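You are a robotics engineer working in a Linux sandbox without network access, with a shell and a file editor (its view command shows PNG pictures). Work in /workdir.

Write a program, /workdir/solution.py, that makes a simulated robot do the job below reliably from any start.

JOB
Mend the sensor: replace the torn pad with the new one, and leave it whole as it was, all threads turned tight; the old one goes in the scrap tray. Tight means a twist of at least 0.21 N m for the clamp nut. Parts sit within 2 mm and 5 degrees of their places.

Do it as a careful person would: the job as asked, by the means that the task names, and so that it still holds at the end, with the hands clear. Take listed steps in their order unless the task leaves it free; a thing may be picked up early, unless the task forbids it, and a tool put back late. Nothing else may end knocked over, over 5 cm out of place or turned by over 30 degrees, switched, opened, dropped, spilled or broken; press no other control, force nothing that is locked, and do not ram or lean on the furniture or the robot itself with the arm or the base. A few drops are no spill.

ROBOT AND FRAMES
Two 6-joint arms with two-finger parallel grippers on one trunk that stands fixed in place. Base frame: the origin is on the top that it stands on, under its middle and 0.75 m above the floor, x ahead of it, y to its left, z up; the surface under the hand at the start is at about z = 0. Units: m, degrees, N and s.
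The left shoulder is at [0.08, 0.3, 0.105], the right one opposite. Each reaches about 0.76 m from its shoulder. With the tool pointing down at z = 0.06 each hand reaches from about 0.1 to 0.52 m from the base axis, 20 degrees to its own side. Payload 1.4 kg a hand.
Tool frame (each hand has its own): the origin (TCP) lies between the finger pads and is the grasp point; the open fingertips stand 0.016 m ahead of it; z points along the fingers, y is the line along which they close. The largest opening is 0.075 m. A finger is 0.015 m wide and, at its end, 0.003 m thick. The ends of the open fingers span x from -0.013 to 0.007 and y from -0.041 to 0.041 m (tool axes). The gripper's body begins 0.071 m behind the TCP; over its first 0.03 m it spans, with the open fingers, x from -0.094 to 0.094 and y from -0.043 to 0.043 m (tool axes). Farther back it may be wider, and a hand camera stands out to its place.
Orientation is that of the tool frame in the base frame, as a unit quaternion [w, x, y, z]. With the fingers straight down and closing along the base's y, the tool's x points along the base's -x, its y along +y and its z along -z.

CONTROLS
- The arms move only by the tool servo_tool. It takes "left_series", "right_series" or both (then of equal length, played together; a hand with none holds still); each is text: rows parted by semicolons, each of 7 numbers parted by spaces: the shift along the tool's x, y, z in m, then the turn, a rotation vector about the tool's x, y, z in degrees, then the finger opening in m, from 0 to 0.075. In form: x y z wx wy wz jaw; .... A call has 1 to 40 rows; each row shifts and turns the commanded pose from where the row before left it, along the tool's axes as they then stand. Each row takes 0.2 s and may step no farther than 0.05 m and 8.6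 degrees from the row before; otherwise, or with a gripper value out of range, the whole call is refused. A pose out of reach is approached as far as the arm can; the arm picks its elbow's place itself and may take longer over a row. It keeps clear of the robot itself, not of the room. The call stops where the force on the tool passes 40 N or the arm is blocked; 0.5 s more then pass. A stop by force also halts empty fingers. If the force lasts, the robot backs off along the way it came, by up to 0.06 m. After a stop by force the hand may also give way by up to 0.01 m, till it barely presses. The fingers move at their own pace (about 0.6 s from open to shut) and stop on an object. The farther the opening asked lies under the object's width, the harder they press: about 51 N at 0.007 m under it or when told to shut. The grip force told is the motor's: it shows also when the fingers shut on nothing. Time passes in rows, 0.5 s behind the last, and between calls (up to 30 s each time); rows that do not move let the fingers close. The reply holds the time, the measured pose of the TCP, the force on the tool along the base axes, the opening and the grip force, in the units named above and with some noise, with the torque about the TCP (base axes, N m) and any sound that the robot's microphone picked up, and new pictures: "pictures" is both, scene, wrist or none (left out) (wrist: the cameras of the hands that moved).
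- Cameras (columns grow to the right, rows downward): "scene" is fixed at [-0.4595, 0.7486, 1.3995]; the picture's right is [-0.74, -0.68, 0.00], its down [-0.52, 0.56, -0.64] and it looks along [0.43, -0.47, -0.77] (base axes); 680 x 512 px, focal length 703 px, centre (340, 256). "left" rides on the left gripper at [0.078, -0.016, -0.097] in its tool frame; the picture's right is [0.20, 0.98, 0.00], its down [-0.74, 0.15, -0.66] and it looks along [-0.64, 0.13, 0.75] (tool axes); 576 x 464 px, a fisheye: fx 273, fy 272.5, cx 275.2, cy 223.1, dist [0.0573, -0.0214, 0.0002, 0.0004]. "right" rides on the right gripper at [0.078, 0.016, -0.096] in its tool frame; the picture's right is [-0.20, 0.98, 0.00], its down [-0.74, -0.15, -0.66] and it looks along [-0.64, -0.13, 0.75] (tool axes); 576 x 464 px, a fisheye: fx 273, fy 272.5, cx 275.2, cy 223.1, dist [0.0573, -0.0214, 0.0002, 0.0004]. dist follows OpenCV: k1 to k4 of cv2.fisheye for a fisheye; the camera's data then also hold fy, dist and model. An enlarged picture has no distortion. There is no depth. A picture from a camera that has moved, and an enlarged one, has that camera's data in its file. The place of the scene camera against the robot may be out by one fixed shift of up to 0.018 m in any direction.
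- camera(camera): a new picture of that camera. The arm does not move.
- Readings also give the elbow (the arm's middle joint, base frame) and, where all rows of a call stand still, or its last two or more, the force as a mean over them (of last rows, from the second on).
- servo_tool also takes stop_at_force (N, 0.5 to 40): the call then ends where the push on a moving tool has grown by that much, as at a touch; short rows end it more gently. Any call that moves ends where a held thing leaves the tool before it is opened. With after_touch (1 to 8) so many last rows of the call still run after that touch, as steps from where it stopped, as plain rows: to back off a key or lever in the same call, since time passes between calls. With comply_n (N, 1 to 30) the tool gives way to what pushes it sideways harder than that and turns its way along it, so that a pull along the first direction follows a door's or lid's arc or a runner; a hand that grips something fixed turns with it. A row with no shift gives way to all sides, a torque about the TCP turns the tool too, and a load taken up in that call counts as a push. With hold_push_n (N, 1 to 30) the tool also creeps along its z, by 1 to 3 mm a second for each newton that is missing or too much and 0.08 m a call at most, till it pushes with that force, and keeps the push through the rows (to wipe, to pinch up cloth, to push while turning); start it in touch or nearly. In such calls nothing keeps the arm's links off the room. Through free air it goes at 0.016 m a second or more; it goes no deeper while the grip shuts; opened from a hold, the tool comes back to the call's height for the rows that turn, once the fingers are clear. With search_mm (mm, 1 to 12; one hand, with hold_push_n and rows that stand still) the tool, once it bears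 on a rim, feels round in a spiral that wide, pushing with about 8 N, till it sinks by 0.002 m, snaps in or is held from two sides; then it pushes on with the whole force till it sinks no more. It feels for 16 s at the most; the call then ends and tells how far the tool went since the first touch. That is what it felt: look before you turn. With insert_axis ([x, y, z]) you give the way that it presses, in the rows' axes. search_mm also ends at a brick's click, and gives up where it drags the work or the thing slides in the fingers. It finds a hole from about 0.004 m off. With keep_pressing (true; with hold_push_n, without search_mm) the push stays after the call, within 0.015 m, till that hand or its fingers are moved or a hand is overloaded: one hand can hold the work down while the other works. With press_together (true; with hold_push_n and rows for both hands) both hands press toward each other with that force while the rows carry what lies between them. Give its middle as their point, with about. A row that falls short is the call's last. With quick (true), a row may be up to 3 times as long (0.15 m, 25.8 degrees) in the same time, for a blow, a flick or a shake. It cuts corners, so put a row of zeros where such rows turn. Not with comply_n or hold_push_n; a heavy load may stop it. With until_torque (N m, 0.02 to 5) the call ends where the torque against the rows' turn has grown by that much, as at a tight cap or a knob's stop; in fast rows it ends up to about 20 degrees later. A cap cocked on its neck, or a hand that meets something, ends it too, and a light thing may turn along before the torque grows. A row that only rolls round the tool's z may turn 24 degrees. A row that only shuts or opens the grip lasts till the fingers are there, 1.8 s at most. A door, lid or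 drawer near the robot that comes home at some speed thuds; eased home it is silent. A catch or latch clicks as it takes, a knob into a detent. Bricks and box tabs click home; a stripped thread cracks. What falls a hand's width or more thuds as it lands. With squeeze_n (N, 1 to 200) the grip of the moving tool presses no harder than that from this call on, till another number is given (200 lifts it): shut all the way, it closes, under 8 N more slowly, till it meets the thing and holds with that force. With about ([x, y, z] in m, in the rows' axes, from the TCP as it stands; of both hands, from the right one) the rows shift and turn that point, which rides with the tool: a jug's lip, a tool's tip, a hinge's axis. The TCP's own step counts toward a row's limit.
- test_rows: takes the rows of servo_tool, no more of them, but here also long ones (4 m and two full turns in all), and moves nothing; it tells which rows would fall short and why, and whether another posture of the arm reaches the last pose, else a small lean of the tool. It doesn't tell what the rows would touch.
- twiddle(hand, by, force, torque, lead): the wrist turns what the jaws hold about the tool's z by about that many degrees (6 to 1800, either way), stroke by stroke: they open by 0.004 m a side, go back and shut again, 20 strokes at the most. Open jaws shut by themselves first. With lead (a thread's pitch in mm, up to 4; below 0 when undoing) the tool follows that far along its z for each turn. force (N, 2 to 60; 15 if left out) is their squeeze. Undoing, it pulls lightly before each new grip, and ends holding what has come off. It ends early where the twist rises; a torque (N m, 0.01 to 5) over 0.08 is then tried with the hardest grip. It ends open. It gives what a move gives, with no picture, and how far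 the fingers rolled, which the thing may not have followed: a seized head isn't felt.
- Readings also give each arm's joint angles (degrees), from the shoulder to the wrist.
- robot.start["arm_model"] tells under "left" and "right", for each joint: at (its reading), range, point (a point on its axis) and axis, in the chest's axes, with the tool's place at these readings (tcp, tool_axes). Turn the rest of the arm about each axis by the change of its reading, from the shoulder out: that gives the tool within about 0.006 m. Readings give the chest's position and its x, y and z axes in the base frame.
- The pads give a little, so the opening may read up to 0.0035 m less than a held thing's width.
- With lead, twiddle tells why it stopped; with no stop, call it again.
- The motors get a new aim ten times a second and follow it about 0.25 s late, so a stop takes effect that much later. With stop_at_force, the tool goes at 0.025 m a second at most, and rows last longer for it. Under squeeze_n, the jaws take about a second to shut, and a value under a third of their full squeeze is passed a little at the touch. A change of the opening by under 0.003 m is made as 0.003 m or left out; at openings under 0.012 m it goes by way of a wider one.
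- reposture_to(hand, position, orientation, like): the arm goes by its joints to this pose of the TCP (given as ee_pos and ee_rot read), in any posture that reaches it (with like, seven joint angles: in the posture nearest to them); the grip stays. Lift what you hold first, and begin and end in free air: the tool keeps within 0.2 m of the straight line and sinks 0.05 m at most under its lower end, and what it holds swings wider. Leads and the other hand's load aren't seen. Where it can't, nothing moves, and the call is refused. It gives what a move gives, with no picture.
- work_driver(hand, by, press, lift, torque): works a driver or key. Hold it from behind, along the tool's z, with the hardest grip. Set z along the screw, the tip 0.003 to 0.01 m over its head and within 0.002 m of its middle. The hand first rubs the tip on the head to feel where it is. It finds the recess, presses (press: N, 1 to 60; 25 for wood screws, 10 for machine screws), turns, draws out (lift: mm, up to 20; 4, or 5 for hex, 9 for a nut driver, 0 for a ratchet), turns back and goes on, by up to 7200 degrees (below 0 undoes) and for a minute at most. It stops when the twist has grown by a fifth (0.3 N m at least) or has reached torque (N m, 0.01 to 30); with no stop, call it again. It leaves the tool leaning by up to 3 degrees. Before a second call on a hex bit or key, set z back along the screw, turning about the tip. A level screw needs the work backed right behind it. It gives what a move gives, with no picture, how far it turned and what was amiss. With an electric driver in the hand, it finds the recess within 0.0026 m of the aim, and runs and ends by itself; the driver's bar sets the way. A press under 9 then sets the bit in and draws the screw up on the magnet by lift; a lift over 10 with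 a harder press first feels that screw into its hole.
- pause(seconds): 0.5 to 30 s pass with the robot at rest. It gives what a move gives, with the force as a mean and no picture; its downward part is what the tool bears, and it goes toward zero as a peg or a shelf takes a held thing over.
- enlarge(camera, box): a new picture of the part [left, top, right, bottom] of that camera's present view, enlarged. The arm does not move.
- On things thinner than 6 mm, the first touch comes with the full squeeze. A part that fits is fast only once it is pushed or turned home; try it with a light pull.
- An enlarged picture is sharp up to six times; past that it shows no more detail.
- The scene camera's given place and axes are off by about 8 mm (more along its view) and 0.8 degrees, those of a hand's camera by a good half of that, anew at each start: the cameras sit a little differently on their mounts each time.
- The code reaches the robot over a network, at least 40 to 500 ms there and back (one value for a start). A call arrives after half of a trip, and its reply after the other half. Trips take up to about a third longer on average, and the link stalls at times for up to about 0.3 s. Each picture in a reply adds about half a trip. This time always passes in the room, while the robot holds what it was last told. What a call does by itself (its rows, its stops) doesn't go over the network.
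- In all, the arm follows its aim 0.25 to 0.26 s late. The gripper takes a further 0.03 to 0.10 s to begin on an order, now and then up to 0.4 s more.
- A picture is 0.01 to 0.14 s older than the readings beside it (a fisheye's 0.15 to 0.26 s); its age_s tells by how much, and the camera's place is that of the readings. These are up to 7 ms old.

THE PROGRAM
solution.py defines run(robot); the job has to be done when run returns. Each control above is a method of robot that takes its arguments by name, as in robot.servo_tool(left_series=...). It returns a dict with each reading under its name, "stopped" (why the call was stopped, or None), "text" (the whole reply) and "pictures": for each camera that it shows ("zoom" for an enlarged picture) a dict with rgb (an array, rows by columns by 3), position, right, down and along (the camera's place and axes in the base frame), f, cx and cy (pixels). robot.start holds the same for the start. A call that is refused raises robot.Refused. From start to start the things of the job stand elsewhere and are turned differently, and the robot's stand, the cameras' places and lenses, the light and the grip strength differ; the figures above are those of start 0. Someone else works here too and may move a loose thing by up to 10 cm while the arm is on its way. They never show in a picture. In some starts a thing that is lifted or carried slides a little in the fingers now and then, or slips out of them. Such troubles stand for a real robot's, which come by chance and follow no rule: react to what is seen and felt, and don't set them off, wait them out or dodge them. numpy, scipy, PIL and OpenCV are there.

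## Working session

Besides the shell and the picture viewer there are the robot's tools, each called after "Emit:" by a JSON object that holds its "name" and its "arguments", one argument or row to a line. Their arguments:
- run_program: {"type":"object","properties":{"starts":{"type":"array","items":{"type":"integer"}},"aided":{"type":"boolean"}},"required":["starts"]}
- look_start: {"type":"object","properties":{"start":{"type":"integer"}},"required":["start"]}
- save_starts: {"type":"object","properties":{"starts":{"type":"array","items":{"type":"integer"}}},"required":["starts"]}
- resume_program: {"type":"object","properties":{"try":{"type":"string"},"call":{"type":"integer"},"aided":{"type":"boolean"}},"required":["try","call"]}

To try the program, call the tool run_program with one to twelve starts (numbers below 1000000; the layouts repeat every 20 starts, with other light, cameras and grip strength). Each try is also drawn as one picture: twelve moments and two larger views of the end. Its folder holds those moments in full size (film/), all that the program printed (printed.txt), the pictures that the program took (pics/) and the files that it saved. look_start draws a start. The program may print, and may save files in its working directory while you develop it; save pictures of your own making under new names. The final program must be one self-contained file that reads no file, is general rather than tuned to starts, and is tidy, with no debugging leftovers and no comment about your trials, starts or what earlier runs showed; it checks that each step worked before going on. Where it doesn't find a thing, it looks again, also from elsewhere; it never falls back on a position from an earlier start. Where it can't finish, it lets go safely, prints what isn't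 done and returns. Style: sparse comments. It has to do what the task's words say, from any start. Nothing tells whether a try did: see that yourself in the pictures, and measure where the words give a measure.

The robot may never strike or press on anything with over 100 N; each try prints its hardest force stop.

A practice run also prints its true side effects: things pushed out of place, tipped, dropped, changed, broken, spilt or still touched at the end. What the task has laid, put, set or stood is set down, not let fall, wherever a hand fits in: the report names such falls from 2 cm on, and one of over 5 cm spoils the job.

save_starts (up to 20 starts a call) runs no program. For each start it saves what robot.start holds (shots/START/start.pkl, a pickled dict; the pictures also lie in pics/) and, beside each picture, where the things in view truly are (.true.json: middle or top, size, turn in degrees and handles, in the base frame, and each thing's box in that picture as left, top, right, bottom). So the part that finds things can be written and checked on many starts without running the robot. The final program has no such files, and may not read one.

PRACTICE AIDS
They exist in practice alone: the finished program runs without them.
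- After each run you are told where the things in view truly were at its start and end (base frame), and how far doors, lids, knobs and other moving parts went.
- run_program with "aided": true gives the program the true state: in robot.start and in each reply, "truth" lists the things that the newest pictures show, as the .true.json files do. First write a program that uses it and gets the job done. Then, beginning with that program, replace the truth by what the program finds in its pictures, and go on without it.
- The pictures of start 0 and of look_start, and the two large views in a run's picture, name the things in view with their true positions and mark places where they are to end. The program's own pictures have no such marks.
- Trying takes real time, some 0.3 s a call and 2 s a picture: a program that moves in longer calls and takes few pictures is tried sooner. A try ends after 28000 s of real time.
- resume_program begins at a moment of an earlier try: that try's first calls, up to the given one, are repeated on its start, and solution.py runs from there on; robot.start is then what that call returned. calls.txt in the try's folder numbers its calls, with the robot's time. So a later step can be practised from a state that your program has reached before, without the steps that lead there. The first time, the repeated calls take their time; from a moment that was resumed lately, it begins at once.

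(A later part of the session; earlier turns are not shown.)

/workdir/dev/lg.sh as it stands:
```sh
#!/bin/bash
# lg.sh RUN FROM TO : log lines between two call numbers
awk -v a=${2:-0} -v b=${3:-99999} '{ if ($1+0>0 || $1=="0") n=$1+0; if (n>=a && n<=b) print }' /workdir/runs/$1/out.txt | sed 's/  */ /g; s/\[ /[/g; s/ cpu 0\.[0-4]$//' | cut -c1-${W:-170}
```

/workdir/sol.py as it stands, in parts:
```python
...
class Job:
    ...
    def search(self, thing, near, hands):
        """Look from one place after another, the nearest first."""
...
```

Emit:
{"name": "run_program", "arguments": {
  "starts": [41,42,43,44,46,48,50,51,52,54,55,58],
  "aided": true
}}

```text
start 41: the program ran to its end; ended at 1404 s after 697 calls; force stops 0; side effects: none; picture: runs/023_start41/film.png
truly, at the start (base frame, m): touch sensor middle [0.265, 0.044, 0.032], turned -73.0 degrees; pad middle [0.337, 0.244, 0.017], turned 40.0 degrees; clamp frame middle [0.265, 0.044, 0.052], turned -73.0 degrees; clamp nut middle [0.252, 0.087, 0.063], turned -73.0 degrees; clamp nut middle [0.279, 0.0, 0.063], turned -73.0 degrees; torn pad middle [0.265, 0.044, 0.052], turned -73.0 degrees; scrap top [0.369, -0.233, 0.004], turned -106.0 degrees; kitting board middle [0.373, 0.248, 0.004], turned -90.0 degrees; scrap tray middle [0.369, -0.233, 0.013], turned -106.0 degrees; small white box middle [0.531, 0.401, 0.034], turned -90.0 degrees; leaflet middle [0.565, 0.089, 0.133], turned -91.0 degrees; violet test lamp middle [0.486, -0.536, 0.042], turned 142.0 degrees; test lamp switch middle [0.467, -0.561, 0.03], turned to 7.0 degrees (shut -7.0, open 7.0); tracker power switch middle [0.495, -0.7, 0.051], turned to -7.0 degrees (shut -7.0, open 7.0); mailer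 box lid middle [0.79, -0.097, 0.075], turned to -0.0 degrees (shut 0.0, open 125.0)
truly, at the end (base frame, m): touch sensor middle [0.266, 0.044, 0.032], turned -73.0 degrees; pad middle [0.266, 0.043, 0.052], turned -73.0 degrees; clamp frame middle [0.267, 0.043, 0.051], turned -73.0 degrees; clamp nut middle [0.252, 0.088, 0.063], turned 130.0 degrees; clamp nut middle [0.279, 0.0, 0.063], turned 18.0 degrees; torn pad middle [0.369, -0.235, 0.013], turned -88.0 degrees; scrap top [0.369, -0.233, 0.004], turned -106.0 degrees; grey lead middle [0.126, -0.644, 0.011]; table scale tare button middle [0.244, 0.67, 0.019], slid to -0.0 (shut 0.0, open 0.002); scrap tray middle [0.369, -0.233, 0.013], turned -106.0 degrees; test lamp switch middle [0.467, -0.561, 0.03], turned to 7.0 degrees (shut -7.0, open 7.0); kitting board middle [0.374, 0.248, 0.004], turned -90.0 degrees; violet test lamp middle [0.486, -0.536, 0.042], turned 142.0 degrees; grey plug middle [0.028, -0.62, 0.015], turned -90.0 degrees; grey plug middle [0.028, -0.668, 0.015], turned -90.0 degrees; yellow lead middle [0.125, -0.738, 0.011]
truly, parts that move: test lamp switch turns from -7 (shut) to 7 (open) degrees: 7 at the start, 7 to 7 on the way, 7 at the end; tracker power switch turns from -7 (shut) to 7 (open) degrees: -7 at the start, -7 to -7 on the way, -7 at the end; mailer box lid turns from 0 (shut) to 125 (open) degrees: -0 at the start, -0 to -0 on the way, -0 at the end; table scale tare button slides from 0 (shut) to 2 (open) mm: -0 at the start, -0 to -0 on the way, -0 at the end

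start 42: the program ran to its end; ended at 1123 s after 691 calls; force stops 0; side effects: none; picture: runs/023_start42/film.png
truly, at the start (base frame, m): touch sensor middle [0.31, -0.006, 0.032], turned -131.0 degrees; pad middle [0.294, 0.416, 0.016], turned -173.0 degrees; clamp frame middle [0.31, -0.006, 0.052], turned -131.0 degrees; clamp nut middle [0.34, 0.028, 0.063], turned -131.0 degrees; clamp nut middle [0.28, -0.041, 0.063], turned -131.0 degrees; torn pad middle [0.31, -0.006, 0.052], turned -131.0 degrees; scrap top [0.317, -0.221, 0.004], turned -73.0 degrees; kitting board middle [0.328, 0.343, 0.004], turned -88.0 degrees; scrap tray middle [0.317, -0.221, 0.013], turned -73.0 degrees; violet test lamp middle [0.436, -0.436, 0.042], turned 142.0 degrees; test lamp switch middle [0.417, -0.461, 0.03], turned to 7.0 degrees (shut -7.0, open 7.0); leaflet middle [0.525, 0.1, 0.133], turned -90.0 degrees; small white box middle [0.481, 0.501, 0.034], turned -90.0 degrees; tracker power switch middle [0.445, -0.6, 0.051], turned to -7.0 degrees (shut -7.0, open 7.0); log key middle [0.445, -0.65, 0.048], slid to -0.0 (shut 0.0, open 0.005); calibration key middle [0.445, -0.7, 0.048], slid to -0.0 (shut 0.0, open 0.005)
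truly, at the end (base frame, m): touch sensor middle [0.311, -0.007, 0.032], turned -131.0 degrees; pad middle [0.311, -0.007, 0.052], turned -131.0 degrees; clamp frame middle [0.311, -0.007, 0.051], turned -131.0 degrees; clamp nut middle [0.341, 0.028, 0.063], turned 44.0 degrees; clamp nut middle [0.28, -0.041, 0.063], turned -54.0 degrees; torn pad middle [0.317, -0.22, 0.013], turned -125.0 degrees; scrap top [0.317, -0.221, 0.004], turned -73.0 degrees; kitting board middle [0.328, 0.343, 0.004], turned -88.0 degrees; grey lead middle [0.076, -0.544, 0.011]; test lamp switch middle [0.417, -0.461, 0.03], turned to 7.0 degrees (shut -7.0, open 7.0); grey plug middle [-0.022, -0.52, 0.015], turned -90.0 degrees; small white box middle [0.481, 0.501, 0.034], turned -90.0 degrees; yellow lead middle [0.075, -0.638, 0.011]; violet test lamp middle [0.436, -0.436, 0.042], turned 142.0 degrees; scrap tray middle [0.317, -0.221, 0.013], turned -73.0 degrees; grey plug middle [-0.022, -0.568, 0.015], turned -90.0 degrees
truly, parts that move: test lamp switch turns from -7 (shut) to 7 (open) degrees: 7 at the start, 7 to 7 on the way, 7 at the end; tracker power switch turns from -7 (shut) to 7 (open) degrees: -7 at the start, -7 to -7 on the way, -7 at the end; log key slides from 0 (shut) to 5 (open) mm: -0 at the start, -0 to -0 on the way, -0 at the end; calibration key slides from 0 (shut) to 5 (open) mm: -0 at the start, -0 to -0 on the way, -0 at the end; record key slides from 0 (shut) to 5 (open) mm: -0 at the start, -0 to -0 on the way, -0 at the end; table scale tare button slides from 0 (shut) to 2 (open) mm: -0 at the start, -0 to -0 on the way, -0 at the end; mailer box lid turns from 0 (shut) to 125 (open) degrees: -0 at the start, -0 to -0 on the way, -0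 at the end

start 43: the program ran to its end; ended at 1395 s after 779 calls; force stops 0; side effects: none; picture: runs/023_start43/film.png
truly, at the start (base frame, m): touch sensor middle [0.319, 0.085, 0.032], turned -88.0 degrees; pad middle [0.311, 0.324, 0.017], turned -92.0 degrees; clamp frame middle [0.319, 0.085, 0.052], turned -88.0 degrees; clamp nut middle [0.318, 0.131, 0.063], turned -88.0 degrees; clamp nut middle [0.321, 0.039, 0.063], turned -88.0 degrees; torn pad middle [0.319, 0.085, 0.052], turned -88.0 degrees; scrap top [0.326, -0.178, 0.004], turned -121.0 degrees; kitting board middle [0.356, 0.302, 0.004], turned -78.0 degrees; scrap tray middle [0.326, -0.178, 0.013], turned -121.0 degrees; small white box middle [0.531, 0.451, 0.034], turned -90.0 degrees; violet test lamp middle [0.486, -0.486, 0.042], turned 142.0 degrees; test lamp switch middle [0.467, -0.511, 0.03], turned to 7.0 degrees (shut -7.0, open 7.0); leaflet middle [0.558, 0.095, 0.133], turned -90.0 degrees; tracker power switch middle [0.495, -0.65, 0.051], turned to -7.0 degrees (shut -7.0, open 7.0); log key middle [0.495, -0.7, 0.048], slid to -0.0 (shut 0.0, open 0.005)
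truly, at the end (base frame, m): touch sensor middle [0.32, 0.085, 0.032], turned -88.0 degrees; pad middle [0.321, 0.085, 0.052], turned 92.0 degrees; clamp frame middle [0.321, 0.085, 0.051], turned -88.0 degrees; clamp nut middle [0.319, 0.131, 0.063], turned 108.0 degrees; clamp nut middle [0.321, 0.039, 0.063], turned 54.0 degrees; torn pad middle [0.33, -0.177, 0.013], turned -145.0 degrees; scrap top [0.326, -0.178, 0.004], turned -121.0 degrees; test lamp switch middle [0.467, -0.511, 0.03], turned to 7.0 degrees (shut -7.0, open 7.0); kitting board middle [0.356, 0.302, 0.004], turned -78.0 degrees; grey lead middle [0.126, -0.594, 0.011]; violet test lamp middle [0.486, -0.486, 0.042], turned 142.0 degrees; scrap tray middle [0.326, -0.178, 0.013], turned -121.0 degrees; grey plug middle [0.028, -0.57, 0.015], turned -90.0 degrees; yellow lead middle [0.125, -0.688, 0.011]; grey plug middle [0.028, -0.618, 0.015], turned -90.0 degrees; tracker power switch middle [0.495, -0.65, 0.051], turned to -7.0 degrees (shut -7.0, open 7.0)
truly, parts that move: test lamp switch turns from -7 (shut) to 7 (open) degrees: 7 at the start, 7 to 7 on the way, 7 at the end; tracker power switch turns from -7 (shut) to 7 (open) degrees: -7 at the start, -7 to -7 on the way, -7 at the end; log key slides from 0 (shut) to 5 (open) mm: -0 at the start, -0 to -0 on the way, -0 at the end; table scale tare button slides from 0 (shut) to 2 (open) mm: -0 at the start, -0 to -0 on the way, -0 at the end; calibration key slides from 0 (shut) to 5 (open) mm: -0 at the start, -0 to -0 on the way, -0 at the end

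start 44: the program ran to its end; ended at 1151 s after 700 calls; force stops 0; side effects: none; picture: runs/023_start44/film.png
truly, at the start (base frame, m): touch sensor middle [0.214, 0.164, 0.032], turned -100.0 degrees; pad middle [0.311, 0.461, 0.009], turned -9.0 degrees; clamp frame middle [0.214, 0.164, 0.052], turned -100.0 degrees; clamp nut middle [0.222, 0.21, 0.063], turned -100.0 degrees; clamp nut middle [0.206, 0.119, 0.063], turned -100.0 degrees; torn pad middle [0.214, 0.164, 0.052], turned -100.0 degrees; scrap top [0.322, -0.265, 0.004], turned -83.0 degrees; kitting board middle [0.385, 0.35, 0.004], turned -107.0 degrees; scrap tray middle [0.322, -0.265, 0.013], turned -83.0 degrees; small white box middle [0.531, 0.451, 0.034], turned -90.0 degrees; violet test lamp middle [0.486, -0.486, 0.042], turned 142.0 degrees; test lamp switch middle [0.467, -0.511, 0.03], turned to 7.0 degrees (shut -7.0, open 7.0); leaflet middle [0.539, -0.023, 0.133], turned -95.0 degrees; tracker power switch middle [0.495, -0.65, 0.051], turned to -7.0 degrees (shut -7.0, open 7.0); log key middle [0.495, -0.7, 0.048], slid to -0.0 (shut 0.0, open 0.005)
truly, at the end (base frame, m): touch sensor middle [0.215, 0.164, 0.032], turned -99.0 degrees; pad middle [0.215, 0.164, 0.052], turned -99.0 degrees; clamp frame middle [0.215, 0.164, 0.051], turned -99.0 degrees; clamp nut middle [0.222, 0.209, 0.063], turned 168.0 degrees; clamp nut middle [0.208, 0.118, 0.063], turned 140.0 degrees; torn pad middle [0.322, -0.265, 0.013], turned -177.0 degrees; scrap top [0.322, -0.265, 0.004], turned -83.0 degrees; grey lead middle [0.126, -0.594, 0.011]; scrap tray middle [0.322, -0.265, 0.013], turned -83.0 degrees; kitting board middle [0.385, 0.35,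 0.004], turned -107.0 degrees; grey plug middle [0.028, -0.57, 0.015], turned -90.0 degrees; violet test lamp middle [0.486, -0.486, 0.042], turned 142.0 degrees; grey plug middle [0.028, -0.618, 0.015], turned -90.0 degrees; yellow lead middle [0.125, -0.688, 0.011]; table scale tare button middle [0.244, 0.72, 0.019], slid to -0.0 (shut 0.0, open 0.002); yellow plug middle [0.028, -0.664, 0.015], turned -90.0 degrees
truly, parts that move: test lamp switch turns from -7 (shut) to 7 (open) degrees: 7 at the start, 7 to 7 on the way, 7 at the end; tracker power switch turns from -7 (shut) to 7 (open) degrees: -7 at the start, -7 to -7 on the way, -7 at the end; log key slides from 0 (shut) to 5 (open) mm: -0 at the start, -0 to -0 on the way, -0 at the end; table scale tare button slides from 0 (shut) to 2 (open) mm: -0 at the start, -0 to -0 on the way, -0 at the end; calibration key slides from 0 (shut) to 5 (open) mm: -0 at the start, -0 to -0 on the way, -0 at the end

start 46: the program ran to its end; ended at 1176 s after 689 calls; force stops 0; side effects: none; picture: runs/023_start46/film.png
truly, at the start (base frame, m): touch sensor middle [0.319, -0.09, 0.032], turned -130.0 degrees; pad middle [0.415, 0.252, 0.017], turned -113.0 degrees; clamp frame middle [0.319, -0.09, 0.052], turned -130.0 degrees; clamp nut middle [0.349, -0.054, 0.063], turned -130.0 degrees; clamp nut middle [0.29, -0.125, 0.063], turned -130.0 degrees; torn pad middle [0.319, -0.09, 0.052], turned -130.0 degrees; scrap top [0.319, -0.322, 0.004], turned -66.0 degrees; scrap tray middle [0.319, -0.322, 0.013], turned -66.0 degrees; kitting board middle [0.384, 0.197, 0.004], turned -79.0 degrees; small white box middle [0.531, 0.351, 0.034], turned -90.0 degrees; leaflet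 middle [0.547, -0.122, 0.133], turned -85.0 degrees; violet test lamp middle [0.486, -0.586, 0.042], turned 142.0 degrees; test lamp switch middle [0.467, -0.611, 0.03], turned to 7.0 degrees (shut -7.0, open 7.0); table scale tare button middle [0.244, 0.62, 0.019], slid to -0.0 (shut 0.0, open 0.002); table scale middle [0.33, 0.675, 0.009], turned -90.0 degrees; mailer box lid middle [0.79, -0.147, 0.075], turned to -0.0 degrees (shut 0.0, open 125.0)
truly, at the end (base frame, m): touch sensor middle [0.32, -0.091, 0.032], turned -129.0 degrees; pad middle [0.32, -0.09, 0.052], turned -129.0 degrees; clamp frame middle [0.321, -0.091, 0.051], turned -129.0 degrees; clamp nut middle [0.349, -0.055, 0.063], turned -15.0 degrees; clamp nut middle [0.291, -0.126, 0.063], turned -98.0 degrees; torn pad middle [0.318, -0.321, 0.013], turned 120.0 degrees; scrap top [0.319, -0.322, 0.004], turned -66.0 degrees; scrap tray middle [0.319, -0.322, 0.013], turned -66.0 degrees; table scale tare button middle [0.244, 0.62, 0.019], slid to -0.0 (shut 0.0, open 0.002); grey lead middle [0.126, -0.694, 0.011]; table scale middle [0.33, 0.675, 0.009], turned -90.0 degrees; grey plug middle [0.028, -0.67, 0.015], turned -90.0 degrees; kitting board middle [0.384, 0.197, 0.004], turned -79.0 degrees; test lamp switch middle [0.467, -0.611, 0.03], turned to 7.0 degrees (shut -7.0, open 7.0); violet test lamp middle [0.486, -0.586, 0.042], turned 142.0 degrees; small white box middle [0.531, 0.351, 0.034], turned -90.0 degrees
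truly, parts that move: test lamp switch turns from -7 (shut) to 7 (open) degrees: 7 at the start, 7 to 7 on the way, 7 at the end; table scale tare button slides from 0 (shut) to 2 (open) mm: -0 at the start, -0 to -0 on the way, -0 at the end; mailer box lid turns from 0 (shut) to 125 (open) degrees: -0 at the start, -0 to -0 on the way, -0 at the end; tracker power switch turns from -7 (shut) to 7 (open) degrees: -7 at the start, -7 to -7 on the way, -7 at the end

start 48: the program ran to its end; ended at 1368 s after 768 calls; force stops 0; side effects: none; picture: runs/023_start48/film.png
truly, at the start (base frame, m): touch sensor middle [0.304, -0.062, 0.032], turned -71.0 degrees; pad middle [0.4, 0.158, 0.016], turned -72.0 degrees; clamp frame middle [0.304, -0.062, 0.052], turned -71.0 degrees; clamp nut middle [0.289, -0.018, 0.063], turned -71.0 degrees; clamp nut middle [0.319, -0.105, 0.063], turned -71.0 degrees; torn pad middle [0.304, -0.062, 0.052], turned -71.0 degrees; scrap top [0.351, -0.289, 0.004], turned -92.0 degrees; scrap tray middle [0.351, -0.289, 0.013], turned -92.0 degrees; kitting board middle [0.331, 0.225, 0.004], turned -84.0 degrees; small white box middle [0.531, 0.351, 0.034], turned -90.0 degrees; leaflet middle [0.546, -0.112, 0.133], turned -95.0 degrees; violet test lamp middle [0.486, -0.586, 0.042], turned 142.0 degrees; test lamp switch middle [0.467, -0.611, 0.03], turned to 7.0 degrees (shut -7.0, open 7.0); table scale middle [0.33, 0.675, 0.009], turned -90.0 degrees; mailer box lid middle [0.79, -0.147, 0.075], turned to -0.0 degrees (shut 0.0, open 125.0)
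truly, at the end (base frame, m): touch sensor middle [0.305, -0.061, 0.032], turned -72.0 degrees; pad middle [0.305, -0.061, 0.052], turned -72.0 degrees; clamp frame middle [0.305, -0.062, 0.051], turned -72.0 degrees; clamp nut middle [0.291, -0.018, 0.063], turned 131.0 degrees; clamp nut middle [0.319, -0.105, 0.063], turned -19.0 degrees; torn pad middle [0.354, -0.291, 0.013], turned -90.0 degrees; scrap top [0.351, -0.289, 0.004], turned -92.0 degrees; table scale tare button middle [0.244, 0.62, 0.019], slid to -0.0 (shut 0.0, open 0.002); scrap tray middle [0.351, -0.289, 0.013], turned -92.0 degrees; kitting board middle [0.331, 0.225, 0.004], turned -84.0 degrees; table scale middle [0.33, 0.675, 0.009], turned -90.0 degrees; grey lead middle [0.126, -0.694, 0.011]; test lamp switch middle [0.467, -0.611, 0.03], turned to 7.0 degrees (shut -7.0, open 7.0); grey plug middle [0.028, -0.67, 0.015], turned -90.0 degrees; violet test lamp middle [0.486, -0.586, 0.042], turned 142.0 degrees; small white box middle [0.531, 0.351, 0.034], turned -90.0 degrees
truly, parts that move: test lamp switch turns from -7 (shut) to 7 (open) degrees: 7 at the start, 7 to 7 on the way, 7 at the end; mailer box lid turns from 0 (shut) to 125 (open) degrees: -0 at the start, -0 to -0 on the way, -0 at the end; table scale tare button slides from 0 (shut) to 2 (open) mm: -0 at the start, -0 to -0 on the way, -0 at the end

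start 50: the program ran to its end; ended at 1263 s after 727 calls; force stops 1, the hardest at 40 N; side effects: none; picture: runs/023_start50/film.png
truly, at the start (base frame, m): touch sensor middle [0.279, 0.006, 0.032], turned -32.0 degrees; pad middle [0.278, 0.362, 0.017], turned -130.0 degrees; clamp frame middle [0.279, 0.006, 0.052], turned -32.0 degrees; clamp nut middle [0.24, 0.03, 0.063], turned -32.0 degrees; clamp nut middle [0.318, -0.018, 0.063], turned -32.0 degrees; torn pad middle [0.279, 0.006, 0.052], turned -32.0 degrees; scrap top [0.346, -0.21, 0.004], turned -106.0 degrees; kitting board middle [0.294, 0.311, 0.004], turned -124.0 degrees; scrap tray middle [0.346, -0.21, 0.013], turned -106.0 degrees; small white box middle [0.481, 0.451, 0.034], turned -90.0 degrees; leaflet middle [0.519, 0.127, 0.133], turned -91.0 degrees; violet test lamp middle [0.436, -0.486, 0.042], turned 142.0 degrees; test lamp switch middle [0.417, -0.511, 0.03], turned to 7.0 degrees (shut -7.0, open 7.0); tracker power switch middle [0.445, -0.65, 0.051], turned to -7.0 degrees (shut -7.0, open 7.0); blue marker box middle [0.665, -0.57, 0.034], turned -102.0 degrees; log key middle [0.445, -0.7, 0.048], slid to -0.0 (shut 0.0, open 0.005)
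truly, at the end (base frame, m): touch sensor middle [0.279, 0.006, 0.032], turned -31.0 degrees; pad middle [0.279, 0.007, 0.052], turned 149.0 degrees; clamp frame middle [0.279, 0.006, 0.051], turned 149.0 degrees; clamp nut middle [0.24, 0.03, 0.063], turned -135.0 degrees; clamp nut middle [0.319, -0.018, 0.063], turned -69.0 degrees; torn pad middle [0.362, -0.218, 0.013], turned -92.0 degrees; scrap top [0.362, -0.221, 0.004], turned -109.0 degrees; kitting board middle [0.294, 0.311, 0.004], turned -124.0 degrees; test lamp switch middle [0.417, -0.511, 0.03], turned to 7.0 degrees (shut -7.0, open 7.0); violet test lamp middle [0.436, -0.486, 0.042], turned 142.0 degrees; grey lead middle [0.076, -0.594, 0.011]; scrap tray middle [0.362, -0.221, 0.013], turned -109.0 degrees; small white box middle [0.481, 0.451, 0.034], turned -90.0 degrees; tracker power switch middle [0.445, -0.65, 0.051], turned to -7.0 degrees (shut -7.0, open 7.0); grey plug middle [-0.022, -0.57, 0.015], turned -90.0 degrees; yellow lead middle [0.075, -0.688, 0.011]
truly, parts that move: test lamp switch turns from -7 (shut) to 7 (open) degrees: 7 at the start, 7 to 7 on the way, 7 at the end; tracker power switch turns from -7 (shut) to 7 (open) degrees: -7 at the start, -7 to -7 on the way, -7 at the end; log key slides from 0 (shut) to 5 (open) mm: -0 at the start, -0 to -0 on the way, -0 at the end; table scale tare button slides from 0 (shut) to 2 (open) mm: -0 at the start, -0 to -0 on the way, -0 at the end; mailer box lid turns from 0 (shut) to 125 (open) degrees: -0 at the start, -0 to -0 on the way, -0 at the end

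start 51: the program ran to its end; ended at 1699 s after 923 calls; force stops 0; side effects: none; picture: runs/023_start51/film.png
truly, at the start (base frame, m): touch sensor middle [0.357, 0.054, 0.032], turned -82.0 degrees; pad middle [0.405, 0.238, 0.009], turned 77.0 degrees; clamp frame middle [0.357, 0.054, 0.052], turned -82.0 degrees; clamp nut middle [0.35, 0.1, 0.063], turned -82.0 degrees; clamp nut middle [0.363, 0.009, 0.063], turned -82.0 degrees; torn pad middle [0.357, 0.054, 0.052], turned -82.0 degrees; scrap top [0.323, -0.255, 0.004], turned -128.0 degrees; scrap tray middle [0.323, -0.255, 0.013], turned -128.0 degrees; kitting board middle [0.298, 0.381, 0.004], turned -73.0 degrees; small white box middle [0.531, 0.451, 0.034], turned -90.0 degrees; violet test lamp middle [0.486, -0.486, 0.042], turned 142.0 degrees; test lamp switch middle [0.467, -0.511, 0.03], turned to 7.0 degrees (shut -7.0, open 7.0); leaflet middle [0.563, 0.001, 0.133], turned -93.0 degrees; tracker power switch middle [0.495, -0.65, 0.051], turned to -7.0 degrees (shut -7.0, open 7.0); log key middle [0.495, -0.7, 0.048], slid to -0.0 (shut 0.0, open 0.005)
truly, at the end (base frame, m): touch sensor middle [0.358, 0.054, 0.032], turned -82.0 degrees; pad middle [0.359, 0.055, 0.052], turned 98.0 degrees; clamp frame middle [0.359, 0.054, 0.051], turned -82.0 degrees; clamp nut middle [0.352, 0.1, 0.063], turned 59.0 degrees; clamp nut middle [0.365, 0.009, 0.063], turned 165.0 degrees; torn pad middle [0.324, -0.254, 0.013], turned 180.0 degrees; scrap top [0.323, -0.255, 0.004], turned -128.0 degrees; kitting board middle [0.298, 0.381, 0.004], turned -73.0 degrees; grey lead middle [0.126, -0.594, 0.011]; scrap tray middle [0.323, -0.255, 0.013], turned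 -128.0 degrees; grey plug middle [0.028, -0.57, 0.015], turned -90.0 degrees; violet test lamp middle [0.486, -0.486, 0.042], turned 142.0 degrees; grey plug middle [0.028, -0.618, 0.015], turned -90.0 degrees; yellow lead middle [0.125, -0.688, 0.011]; table scale tare button middle [0.244, 0.72, 0.019], slid to -0.0 (shut 0.0, open 0.002); small white box middle [0.531, 0.451, 0.034], turned -90.0 degrees
truly, parts that move: test lamp switch turns from -7 (shut) to 7 (open) degrees: 7 at the start, 7 to 7 on the way, 7 at the end; tracker power switch turns from -7 (shut) to 7 (open) degrees: -7 at the start, -7 to -7 on the way, -7 at the end; log key slides from 0 (shut) to 5 (open) mm: -0 at the start, -0 to -0 on the way, -0 at the end; table scale tare button slides from 0 (shut) to 2 (open) mm: -0 at the start, -0 to -0 on the way, -0 at the end; calibration key slides from 0 (shut) to 5 (open) mm: -0 at the start, -0 to -0 on the way, -0 at the end; mailer box lid turns from 0 (shut) to 125 (open) degrees: -0 at the start, -0 to -0 on the way, -0 at the end

start 52: the program ran to its end; ended at 1288 s after 875 calls; force stops 0; side effects: none; picture: runs/023_start52/film.png
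truly, at the start (base frame, m): touch sensor middle [0.164, -0.037, 0.032], turned -60.0 degrees; pad middle [0.272, 0.297, 0.017], turned 62.0 degrees; clamp frame middle [0.164, -0.037, 0.052], turned -60.0 degrees; clamp nut middle [0.141, 0.003, 0.063], turned -60.0 degrees; clamp nut middle [0.187, -0.077, 0.063], turned -60.0 degrees; torn pad middle [0.164, -0.037, 0.052], turned -60.0 degrees; scrap top [0.315, -0.282, 0.004], turned -94.0 degrees; scrap tray middle [0.315, -0.282, 0.013], turned -94.0 degrees; small white box middle [0.481, 0.401, 0.034], turned -90.0 degrees; kitting board middle [0.263, 0.225, 0.004], turned -99.0 degrees; violet test lamp middle [0.436, -0.536, 0.042], turned 142.0 degrees; test lamp switch middle [0.417, -0.561, 0.03], turned to 7.0 degrees (shut -7.0, open 7.0); leaflet middle [0.509, -0.014, 0.133], turned -92.0 degrees; mailer box lid middle [0.74, -0.097, 0.075], turned to -0.0 degrees (shut 0.0, open 125.0); tracker power switch middle [0.445, -0.7, 0.051], turned to -7.0 degrees (shut -7.0, open 7.0); blue marker box middle [0.665, -0.62, 0.034], turned -102.0 degrees
truly, at the end (base frame, m): touch sensor middle [0.167, -0.035, 0.032], turned -60.0 degrees; pad middle [0.168, -0.035, 0.052], turned -60.0 degrees; clamp frame middle [0.168, -0.036, 0.051], turned -60.0 degrees; clamp nut middle [0.144, 0.005, 0.063], turned 90.0 degrees; clamp nut middle [0.19, -0.075, 0.063], turned -125.0 degrees; torn pad middle [0.32, -0.281, 0.013], turned -120.0 degrees; scrap top [0.315, -0.282, 0.004], turned -94.0 degrees; scrap tray middle [0.315, -0.282, 0.013], turned -94.0 degrees; test lamp switch middle [0.417, -0.561, 0.03], turned to 7.0 degrees (shut -7.0, open 7.0); violet test lamp middle [0.436, -0.536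, 0.042], turned 142.0 degrees; kitting board middle [0.263, 0.225, 0.004], turned -99.0 degrees; small white box middle [0.481, 0.401, 0.034], turned -90.0 degrees; grey lead middle [0.076, -0.644, 0.011]; table scale middle [0.28, 0.725, 0.009], turned -90.0 degrees; grey plug middle [-0.022, -0.62, 0.015], turned -90.0 degrees; tracker power switch middle [0.445, -0.7, 0.051], turned to -7.0 degrees (shut -7.0, open 7.0)
truly, parts that move: test lamp switch turns from -7 (shut) to 7 (open) degrees: 7 at the start, 7 to 7 on the way, 7 at the end; mailer box lid turns from 0 (shut) to 125 (open) degrees: -0 at the start, -0 to -0 on the way, -0 at the end; tracker power switch turns from -7 (shut) to 7 (open) degrees: -7 at the start, -7 to -7 on the way, -7 at the end; log key slides from 0 (shut) to 5 (open) mm: -0 at the start, -0 to -0 on the way, -0 at the end; calibration key slides from 0 (shut) to 5 (open) mm: -0 at the start, -0 to -0 on the way, -0 at the end; table scale tare button slides from 0 (shut) to 2 (open) mm: -0 at the start, -0 to -0 on the way, -0 at the end

start 54: the program ran to its end; ended at 1282 s after 708 calls; force stops 0; side effects: none; picture: runs/023_start54/film.png
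truly, at the start (base frame, m): touch sensor middle [0.319, -0.003, 0.032], turned -28.0 degrees; pad middle [0.407, 0.337, 0.017], turned -95.0 degrees; clamp frame middle [0.319, -0.003, 0.052], turned -28.0 degrees; clamp nut middle [0.278, 0.018, 0.063], turned -28.0 degrees; clamp nut middle [0.359, -0.025, 0.063], turned -28.0 degrees; torn pad middle [0.319, -0.003, 0.052], turned -28.0 degrees; scrap top [0.364, -0.256, 0.004], turned -57.0 degrees; scrap tray middle [0.364, -0.256, 0.013], turned -57.0 degrees; kitting board middle [0.363, 0.348, 0.004], turned -80.0 degrees; small white box middle [0.531, 0.451, 0.034], turned -90.0 degrees; violet test lamp middle [0.486, -0.486, 0.042], turned 142.0 degrees; test lamp switch middle [0.467, -0.511, 0.03], turned to 7.0 degrees (shut -7.0, open 7.0); leaflet middle [0.561, 0.067, 0.133], turned -90.0 degrees; tracker power switch middle [0.495, -0.65, 0.051], turned to -7.0 degrees (shut -7.0, open 7.0); grey lead middle [0.126, -0.594, 0.011]; log key middle [0.495, -0.7, 0.048], slid to -0.0 (shut 0.0, open 0.005)
truly, at the end (base frame, m): touch sensor middle [0.319, -0.003, 0.032], turned -28.0 degrees; pad middle [0.32, -0.003, 0.052], turned 152.0 degrees; clamp frame middle [0.32, -0.003, 0.051], turned -28.0 degrees; clamp nut middle [0.278, 0.019, 0.063], turned -8.0 degrees; clamp nut middle [0.36, -0.024, 0.063], turned -127.0 degrees; torn pad middle [0.365, -0.254, 0.013], turned -86.0 degrees; scrap top [0.364, -0.256, 0.004], turned -57.0 degrees; grey lead middle [0.126, -0.594, 0.011]; kitting board middle [0.363, 0.348, 0.004], turned -80.0 degrees; scrap tray middle [0.364, -0.256, 0.013], turned -57.0 degrees; test lamp switch middle [0.467, -0.511, 0.03], turned to 7.0 degrees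 (shut -7.0, open 7.0); violet test lamp middle [0.486, -0.486, 0.042], turned 142.0 degrees; grey plug middle [0.028, -0.57, 0.015], turned -90.0 degrees; yellow lead middle [0.125, -0.688, 0.011]; grey plug middle [0.028, -0.618, 0.015], turned -90.0 degrees; yellow plug middle [0.028, -0.664, 0.015], turned -90.0 degrees
truly, parts that move: test lamp switch turns from -7 (shut) to 7 (open) degrees: 7 at the start, 7 to 7 on the way, 7 at the end; tracker power switch turns from -7 (shut) to 7 (open) degrees: -7 at the start, -7 to -7 on the way, -7 at the end; log key slides from 0 (shut) to 5 (open) mm: -0 at the start, -0 to -0 on the way, -0 at the end; table scale tare button slides from 0 (shut) to 2 (open) mm: -0 at the start, -0 to -0 on the way, -0 at the end; mailer box lid turns from 0 (shut) to 125 (open) degrees: -0 at the start, -0 to -0 on the way, -0 at the end

start 55: the program ran to its end; ended at 1291 s after 664 calls; force stops 0; side effects: none; picture: runs/023_start55/film.png
truly, at the start (base frame, m): touch sensor middle [0.235, 0.011, 0.032], turned -65.0 degrees; pad middle [0.287, 0.405, 0.016], turned -14.0 degrees; clamp frame middle [0.235, 0.012, 0.052], turned -65.0 degrees; clamp nut middle [0.216, 0.053, 0.063], turned -65.0 degrees; clamp nut middle [0.254, -0.03, 0.063], turned -65.0 degrees; torn pad middle [0.235, 0.011, 0.052], turned -65.0 degrees; scrap top [0.325, -0.217, 0.004], turned -103.0 degrees; scrap tray middle [0.325, -0.217, 0.013], turned -103.0 degrees; kitting board middle [0.254, 0.312, 0.004], turned -68.0 degrees; leaflet middle [0.494, 0.122, 0.133], turned -92.0 degrees; small white box middle [0.481, 0.451, 0.034], turned -90.0 degrees; violet test lamp middle [0.436, -0.486,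 0.042], turned 142.0 degrees; test lamp switch middle [0.417, -0.511, 0.03], turned to 7.0 degrees (shut -7.0, open 7.0); tracker power switch middle [0.445, -0.65, 0.051], turned to -7.0 degrees (shut -7.0, open 7.0); blue marker box middle [0.665, -0.57, 0.034], turned -102.0 degrees; log key middle [0.445, -0.7, 0.048], slid to -0.0 (shut 0.0, open 0.005)
truly, at the end (base frame, m): touch sensor middle [0.235, 0.011, 0.032], turned -65.0 degrees; pad middle [0.236, 0.011, 0.052], turned -65.0 degrees; clamp frame middle [0.235, 0.011, 0.051], turned -65.0 degrees; clamp nut middle [0.216, 0.053, 0.063], turned -161.0 degrees; clamp nut middle [0.254, -0.03, 0.063], turned 104.0 degrees; torn pad middle [0.328, -0.216, 0.013], turned -121.0 degrees; scrap top [0.325, -0.217, 0.004], turned -103.0 degrees; kitting board middle [0.254, 0.312, 0.004], turned -68.0 degrees; test lamp switch middle [0.417, -0.511, 0.03], turned to 7.0 degrees (shut -7.0, open 7.0); grey lead middle [0.076, -0.594, 0.011]; violet test lamp middle [0.436, -0.486, 0.042], turned 142.0 degrees; small white box middle [0.481, 0.451, 0.034], turned -90.0 degrees; scrap tray middle [0.325, -0.217, 0.013], turned -103.0 degrees; grey plug middle [-0.022, -0.57, 0.015], turned -90.0 degrees; yellow lead middle [0.075, -0.688, 0.011]; grey plug middle [-0.022, -0.618, 0.015], turned -90.0 degrees
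truly, parts that move: test lamp switch turns from -7 (shut) to 7 (open) degrees: 7 at the start, 7 to 7 on the way, 7 at the end; tracker power switch turns from -7 (shut) to 7 (open) degrees: -7 at the start, -7 to -7 on the way, -7 at the end; log key slides from 0 (shut) to 5 (open) mm: -0 at the start, -0 to -0 on the way, -0 at the end; table scale tare button slides from 0 (shut) to 2 (open) mm: -0 at the start, -0 to -0 on the way, -0 at the end; calibration key slides from 0 (shut) to 5 (open) mm: -0 at the start, -0 to -0 on the way, -0 at the end; record key slides from 0 (shut) to 5 (open) mm: -0 at the start, -0 to -0 on the way, -0 at the end; mailer box lid turns from 0 (shut) to 125 (open) degrees: -0 at the start, -0 to -0 on the way, -0 at the end

start 58: the program ran to its end; ended at 1342 s after 701 calls; force stops 0; side effects: none; picture: runs/023_start58/film.png
truly, at the start (base frame, m): touch sensor middle [0.287, 0.086, 0.032], turned -146.0 degrees; pad middle [0.378, 0.377, 0.009], turned -23.0 degrees; clamp frame middle [0.287, 0.086, 0.052], turned -146.0 degrees; clamp nut middle [0.324, 0.112, 0.063], turned -146.0 degrees; clamp nut middle [0.249, 0.06, 0.063], turned -146.0 degrees; torn pad middle [0.287, 0.086, 0.052], turned -146.0 degrees; scrap top [0.319, -0.299, 0.004], turned -98.0 degrees; kitting board middle [0.377, 0.273, 0.004], turned -90.0 degrees; scrap tray middle [0.319, -0.299, 0.013], turned -98.0 degrees; small white box middle [0.481, 0.401, 0.034], turned -90.0 degrees; leaflet middle [0.507, -0.102, 0.133], turned -90.0 degrees; violet test lamp middle [0.436, -0.536, 0.042], turned 142.0 degrees; test lamp switch middle [0.417, -0.561, 0.03], turned to 7.0 degrees (shut -7.0, open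 7.0); mailer box lid middle [0.74, -0.097, 0.075], turned to -0.0 degrees (shut 0.0, open 125.0); tracker power switch middle [0.445, -0.7, 0.051], turned to -7.0 degrees (shut -7.0, open 7.0); blue marker box middle [0.665, -0.62, 0.034], turned -102.0 degrees
truly, at the end (base frame, m): touch sensor middle [0.285, 0.087, 0.032], turned -147.0 degrees; pad middle [0.285, 0.087, 0.052], turned -147.0 degrees; clamp frame middle [0.285, 0.087, 0.051], turned -147.0 degrees; clamp nut middle [0.323, 0.112, 0.063], turned 115.0 degrees; clamp nut middle [0.246, 0.062, 0.063], turned 112.0 degrees; torn pad middle [0.319, -0.3, 0.013], turned -180.0 degrees; scrap top [0.319, -0.299, 0.004], turned -98.0 degrees; scrap tray middle [0.319, -0.299, 0.013], turned -98.0 degrees; test lamp switch middle [0.417, -0.561, 0.03], turned to 7.0 degrees (shut -7.0, open 7.0); table scale tare button middle [0.194, 0.67, 0.019], slid to -0.0 (shut 0.0, open 0.002); violet test lamp middle [0.436, -0.536, 0.042], turned 142.0 degrees; kitting board middle [0.377, 0.273, 0.004], turned -90.0 degrees; small white box middle [0.482, 0.401, 0.034], turned -90.0 degrees; grey lead middle [0.076, -0.644, 0.011]; table scale middle [0.28, 0.725, 0.009], turned -90.0 degrees; grey plug middle [-0.022, -0.62, 0.015], turned -90.0 degrees
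truly, parts that move: test lamp switch turns from -7 (shut) to 7 (open) degrees: 7 at the start, 7 to 7 on the way, 7 at the end; mailer box lid turns from 0 (shut) to 125 (open) degrees: -0 at the start, -0 to -0 on the way, -0 at the end; tracker power switch turns from -7 (shut) to 7 (open) degrees: -7 at the start, -7 to -7 on the way, -7 at the end; log key slides from 0 (shut) to 5 (open) mm: -0 at the start, -0 to -0 on the way, -0 at the end; table scale tare button slides from 0 (shut) to 2 (open) mm: -0 at the start, -0 to -0 on the way, -0 at the end
```

```bash
cd /workdir; cp -r src src_v5; for r in runs/023_*; do echo "== $r: $(grep -E 'Looking|FAILED|Gave|mended|Error|While' $r/out.txt | cut -c1-110 | tr '\n' '|')"; done
python - <<'E'
import re,glob
for d in sorted(glob.glob('/workdir/runs/023_*')):
    L=open(d+'/out.txt').read().split('\n'); out=[]; last=None; on=False
    for l in L:
        if ' do_up ' in l: on=True
        if on and ' stroke ' in l: last=l
        if on and ' see ' in l and 'clamp nut' in l:
            m=re.search(r'M \[(.*)\]',last); e=re.search(r'eng (\S+)',last); out.append((e.group(1),m.group(1).split()[2])); on=False
    print(d[-7:],out)
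E
```

```text
== runs/023_start41: The sensor is mended.|
== runs/023_start42: Looking again: the clamp frame is not where it was|The sensor is mended.|
== runs/023_start43: Looking again: the clamp nut does not go in|Looking again: the clamp nut does not go in|Looking again: the clamp nut does not go in|Looking again: the clamp nut does not go in|The sensor is mended.|
== runs/023_start44: The sensor is mended.|
== runs/023_start46: The sensor is mended.|
== runs/023_start48: Looking again: the clamp nut slipped out of the fingers|Looking again: the clamp frame does not go in|Looking again: the right arm was stopped: stopped in row 18 (right hand): the held thing left the tool; the co|The sensor is mended.|
== runs/023_start50: Looking again: the clamp frame slipped out of the fingers|Looking again: the fingers did not close on the clamp frame|Looking again: the clamp frame slipped out of the fingers|Looking again: the right arm was stopped: stopped in row 7 (right hand): the force on the tool passed its limi|The sensor is mended.|
== runs/023_start51: Looking again: the left arm was stopped: stopped in row 14 (left hand): the held thing left the tool; the comm|Looking again: a clamp nut did not catch its thread|Looking again: the clamp nut does not go in|Looking again: the clamp nut does not go in|The sensor is mended.|
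== runs/023_start52: The sensor is mended.|
== runs/023_start54: Looking again: the new pad lies otherwise than it did|The sensor is mended.|
== runs/023_start55: The sensor is mended.|
== runs/023_start58: Looking again: the clamp nut lies badly in the fingers|The sensor is mended.|
start41 [('6.00', '0.57'), ('6.00', '0.51')]
start42 [('6.00', '0.53'), ('6.00', '0.57')]
start43 [('6.00', '0.48'), ('6.00', '0.57')]
start44 [('6.00', '0.55'), ('6.00', '0.51')]
start46 [('6.00', '0.48'), ('6.00', '0.49')]
start48 [('6.00', '0.52'), ('6.00', '0.56')]
start50 [('6.00', '0.49'), ('6.00', '0.51')]
start51 [('6.00', '0.51'), ('6.00', '0.56')]
start52 [('6.00', '0.56'), ('6.00', '0.51')]
start54 [('6.00', '0.53'), ('6.00', '0.51')]
start55 [('6.00', '0.57'), ('6.00', '0.49')]
start58 [('6.00', '0.58'), ('6.00', '0.49')]
```

```bash
cd /workdir; grep -n -E "Looking" runs/023_start43/out.txt | head; n=$(grep -B1 -m1 "Looking" runs/023_start43/out.txt | head -1 | awk '{print $1}'); W=200 dev/lg.sh 023_start43 $((n-42)) $((n+12))
```

```text
280:Looking again: the clamp nut does not go in
310:Looking again: the clamp nut does not go in
331:Looking again: the clamp nut does not go in
352:Looking again: the clamp nut does not go in
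 401 753.1 see l sensor 6 q 0.95 n 157 innov [-0.1 0.4 -0.5 -0. 0.2 -0.1] [318.1 71.5 -0.5 y87.2 t0.2]
 401 753.1 release left
 405 759.5 see l sensor 6 q 0.90 n 440 innov [-0.9 0.7 1.3 0.4 -0.2 -0.3] [317.4 71.0 1.3 y87.0 t0.4]
 406 759.5 see l clamp frame 8 q 0.95 n 254 innov [0.3 -0.2 0.2 -0.4 -0.4 0.2] [318.8 72.1 47.7 y87.5 t0.6]
 406 759.5 inspect left clamp frame -> True 
 406 759.5 fasten clamp nut-
 406 759.5 hand_for clamp nut- -> left 
 406 759.5 insert clamp nut- (left)
 406 759.5 plan clamp nut- (left) (..) -> (left,[192.1 4.3 18.8 y21.6 t179.6],0.0275) 
 406 759.5 take clamp nut- left [192.1 4.3 18.8 y21.6 t179.6] 0.0275
 410 769.6 see l clamp nut- 8 q 0.95 n 161 innov [0.9 -2.6 0.2 -0.3 -0.6 0. ] [191.5 1.5 -0.1 y-30.1 t0.6]
 412 772.4 see l clamp nut- 8 q 0.92 n 157 innov [-0.2 -0.1 0.4 -0.3 -0. -0. ] [191.3 1.4 0.4 y-30.1 t0.9]
 415 777.7 settle [191.3 1.7 19.4 y-164.4 t179.1] 0.0008 -> at [191.5 1.7 18.7 y-30.2 t0.6] lag [0.8 -2.7 -0.5 -1. 0.3 1.1] w 44.5 F [-3.2 5.6 -0.2] M [0.05 -0.05 -0.03]
 416 778.9 grip 24.0 at [191.2 1.3 18.2 y-30.2 t0.8] lag [1.1 -2.3 0. -0.8 0.2 1.1] w 26.7 F [-1.4 2.9 0. ] M [0. -0.05 -0.03]
 420 787.2 see l clamp nut- 4 q 0.99 n 106 innov [0.1 -0.3 0.2 0.2 -0. -0. ] [314.4 25.8 78.4 y-123.0 t0.5]
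 421 787.2 see l sensor 6 q 0.87 n 324 innov [0.5 -3.1 0.2 0. 0.7 0.4] [321.6 71.4 0.2 y87.6 t0.7]
 423 790.2 see l clamp nut- 4 q 0.99 n 106 innov [-0.1 -0. 0.2 0. 0.1 -0. ] [316.0 26.3 73.8 y-122.9 t0.6]
 424 790.2 see l sensor 6 q 0.89 n 335 innov [0.1 0.1 -0.6 0. -0.1 0. ] [318.4 71.9 -0.6 y87.3 t0.1]
 425 794.2 close_in [316.3 25.6 85.5 y70.2 t179.8] -> at [316.1 26.5 83.7 y-122.7 t0.1] lag [0.5 -1.2 0.2 -0.4 0. 0. ] w 26.7 F [1.4 -2.7 1.9] M [0.04 0. 0.03]
 426 794.2 see l clamp nut- 4 q 1.00 n 105 innov [-0. -0. 0.1 0.1 0. 0. ] [316.2 26.6 66.3 y-122.6 t0.3]
 427 794.2 see l sensor 6 q 0.88 n 328 innov [-0.4 0.4 -0.2 0.1 0.1 -0. ] [318.0 71.1 -0.2 y87.3 t0.2]
 428 798.0 close_in [316.3 25.6 85.4 y68.8 t179.7] -> at [316.1 25.3 88.3 y-122.7 t0.3] lag [0.8 -1. -2.6 -0.5 0.5 -0.2] w 26.7 F [-1.2 0. 0.7] M [0.04 -0.02 0.03]
 429 798.0 see l clamp nut- 4 q 0.99 n 104 innov [0. 0. -0. -0. -0. 0.] [316.2 25.6 70.9 y-122.6 t0.5]
 430 798.0 see l sensor 6 q 0.89 n 332 innov [0.1 0.1 -0.1 -0. -0.1 0.1] [318.5 71.9 -0.1 y87.3 t0.1]
 431 802.0 close_in [316.3 25.6 85.4 y69.0 t179.7] -> at [316.2 25.7 84.4 y-123.1 t0.3] lag [0.9 -1.1 -1.6 -0.5 0.4 0.1] w 26.7 F [-1.4 -0.1 1.7] M [0.06 -0.02 0.06]
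 432 802.0 see l clamp nut- 4 q 1.00 n 107 innov [-0. -0. -0. 0. -0. 0.] [316.2 25.8 67.0 y-123.0 t0.1]
 433 802.0 see l sensor 6 q 0.88 n 324 innov [-0. 0.2 -0.2 0. 0.1 -0. ] [318.2 71.6 -0.2 y87.2 t0.1]
 437 808.4 feel -1 0.011 0.0015 -> True at [317.3 25.5 80.8 y-123.1 t0.2] lag [0. -1. -4. -0.2 0.5 0.1] w 26.7 F [1.2 -4.7 9.4] M [0.03 0.18 0.06]
 438 808.4 see l clamp nut- 4 q 1.00 n 105 innov [0. 0. -0. 0. -0. -0.] [317.4 25.6 63.4 y-123.0 t0.3]
 439 808.4 see l sensor 6 q 0.87 n 321 innov [0.2 0. -0.5 0.1 -0. 0. ] [318.5 71.9 -0.5 y87.3 t0.1]
 440 814.1 wiggle [317.2 24.5 77.3 y165.9 t179.3] 0.0016 -> at [317.3 25.2 81.2 y-123.8 t0.4] lag [-0.1 -0.7 -3.8 -0.1 0.3 1.1] w 26.7 F [-2.6 3.6 5.2] M [-0.08 0.1 -0.06]
 441 815.4 feel -1 0.011 0.0015 -> True at [317.5 25.5 81.1 y-123.6 t0.4] lag [-0.3 -1. -5.2 -0.1 0.3 0.9] w 26.7 F [-0.9 0. 8.3] M [-0.01 0.13 -0.01]
 442 815.4 see l clamp nut- 4 q 1.00 n 107 innov [-0. -0. 0.1 -0. -0.1 0. ] [317.5 25.6 63.7 y-123.5 t0.4]
 443 815.4 see l sensor 6 q 0.89 n 324 innov [-0.2 0.1 -0.2 -0. -0.1 0.1] [318.4 71.7 -0.2 y87.3 t0.1]
Looking again: the clamp nut does not go in
 443 815.4 fasten clamp nut-
 443 815.4 hand_for clamp nut- -> left 
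 443 815.4 insert clamp nut- (left)
 445 819.3 see l clamp nut- 4 q 1.00 n 107 innov [0.1 -0. -0.2 0.1 -0.1 0. ] [316.6 25.3 79.6 y-123.5 t0.4]
 446 819.3 see l sensor 6 q 0.90 n 336 innov [-0.4 0.3 1.2 -0. -0. -0.2] [318.2 71.3 1.2 y87.0 t0.0]
 448 822.5 see l clamp nut- 4 q 1.00 n 107 innov [-0.1 0. 0.1 -0.1 0.1 0. ] [314.9 27.2 72.9 y-123.6 t0.7]
 449 822.5 see l sensor 6 q 0.89 n 330 innov [-0.5 -0. -0. -0.2 0.1 -0.2] [318.7 71.0 -0.0 y87.0 t0.2]
 450 826.5 close_in [316.3 25.5 85.4 y32.5 t179.7] -> at [317.6 25.9 86.0 y-122.0 t0.8] lag [-0.2 -1.5 -1.8 -0.6 0.2 0. ] w 26.7 F [-0.3 0.3 2.2] M [0.07 0.01 0.05]
 451 826.5 see l clamp nut- 4 q 1.00 n 105 innov [-0. -0. 0. 0.1 0. -0. ] [317.9 26.3 68.6 y-121.9 t0.9]
 452 826.5 see l sensor 6 q 0.88 n 332 innov [0.9 -0.7 -0.3 0.2 0.1 0.4] [319.1 72.5 -0.3 y87.7 t0.2]
 453 830.4 close_in [316.3 25.5 85.4 y51.1 t179.7] -> at [315.3 25.3 84.9 y-122.9 t0.2] lag [0.8 -1.3 -1.3 -0.4 0.2 0.1] w 26.7 F [-0.6 0.6 1.3] M [0.05 -0.01 0.06]
 454 830.4 see l clamp nut- 4 q 1.00 n 105 innov [-0. 0. 0. -0. -0.1 -0. ] [315.4 25.5 67.5 y-122.8 t0.2]
 455 830.4 see l sensor 6 q 0.89 n 327 innov [-0.1 0.2 -0. 0.1 0.1 -0.1] [318.2 71.6 -0.0 y87.2 t0.1]
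```

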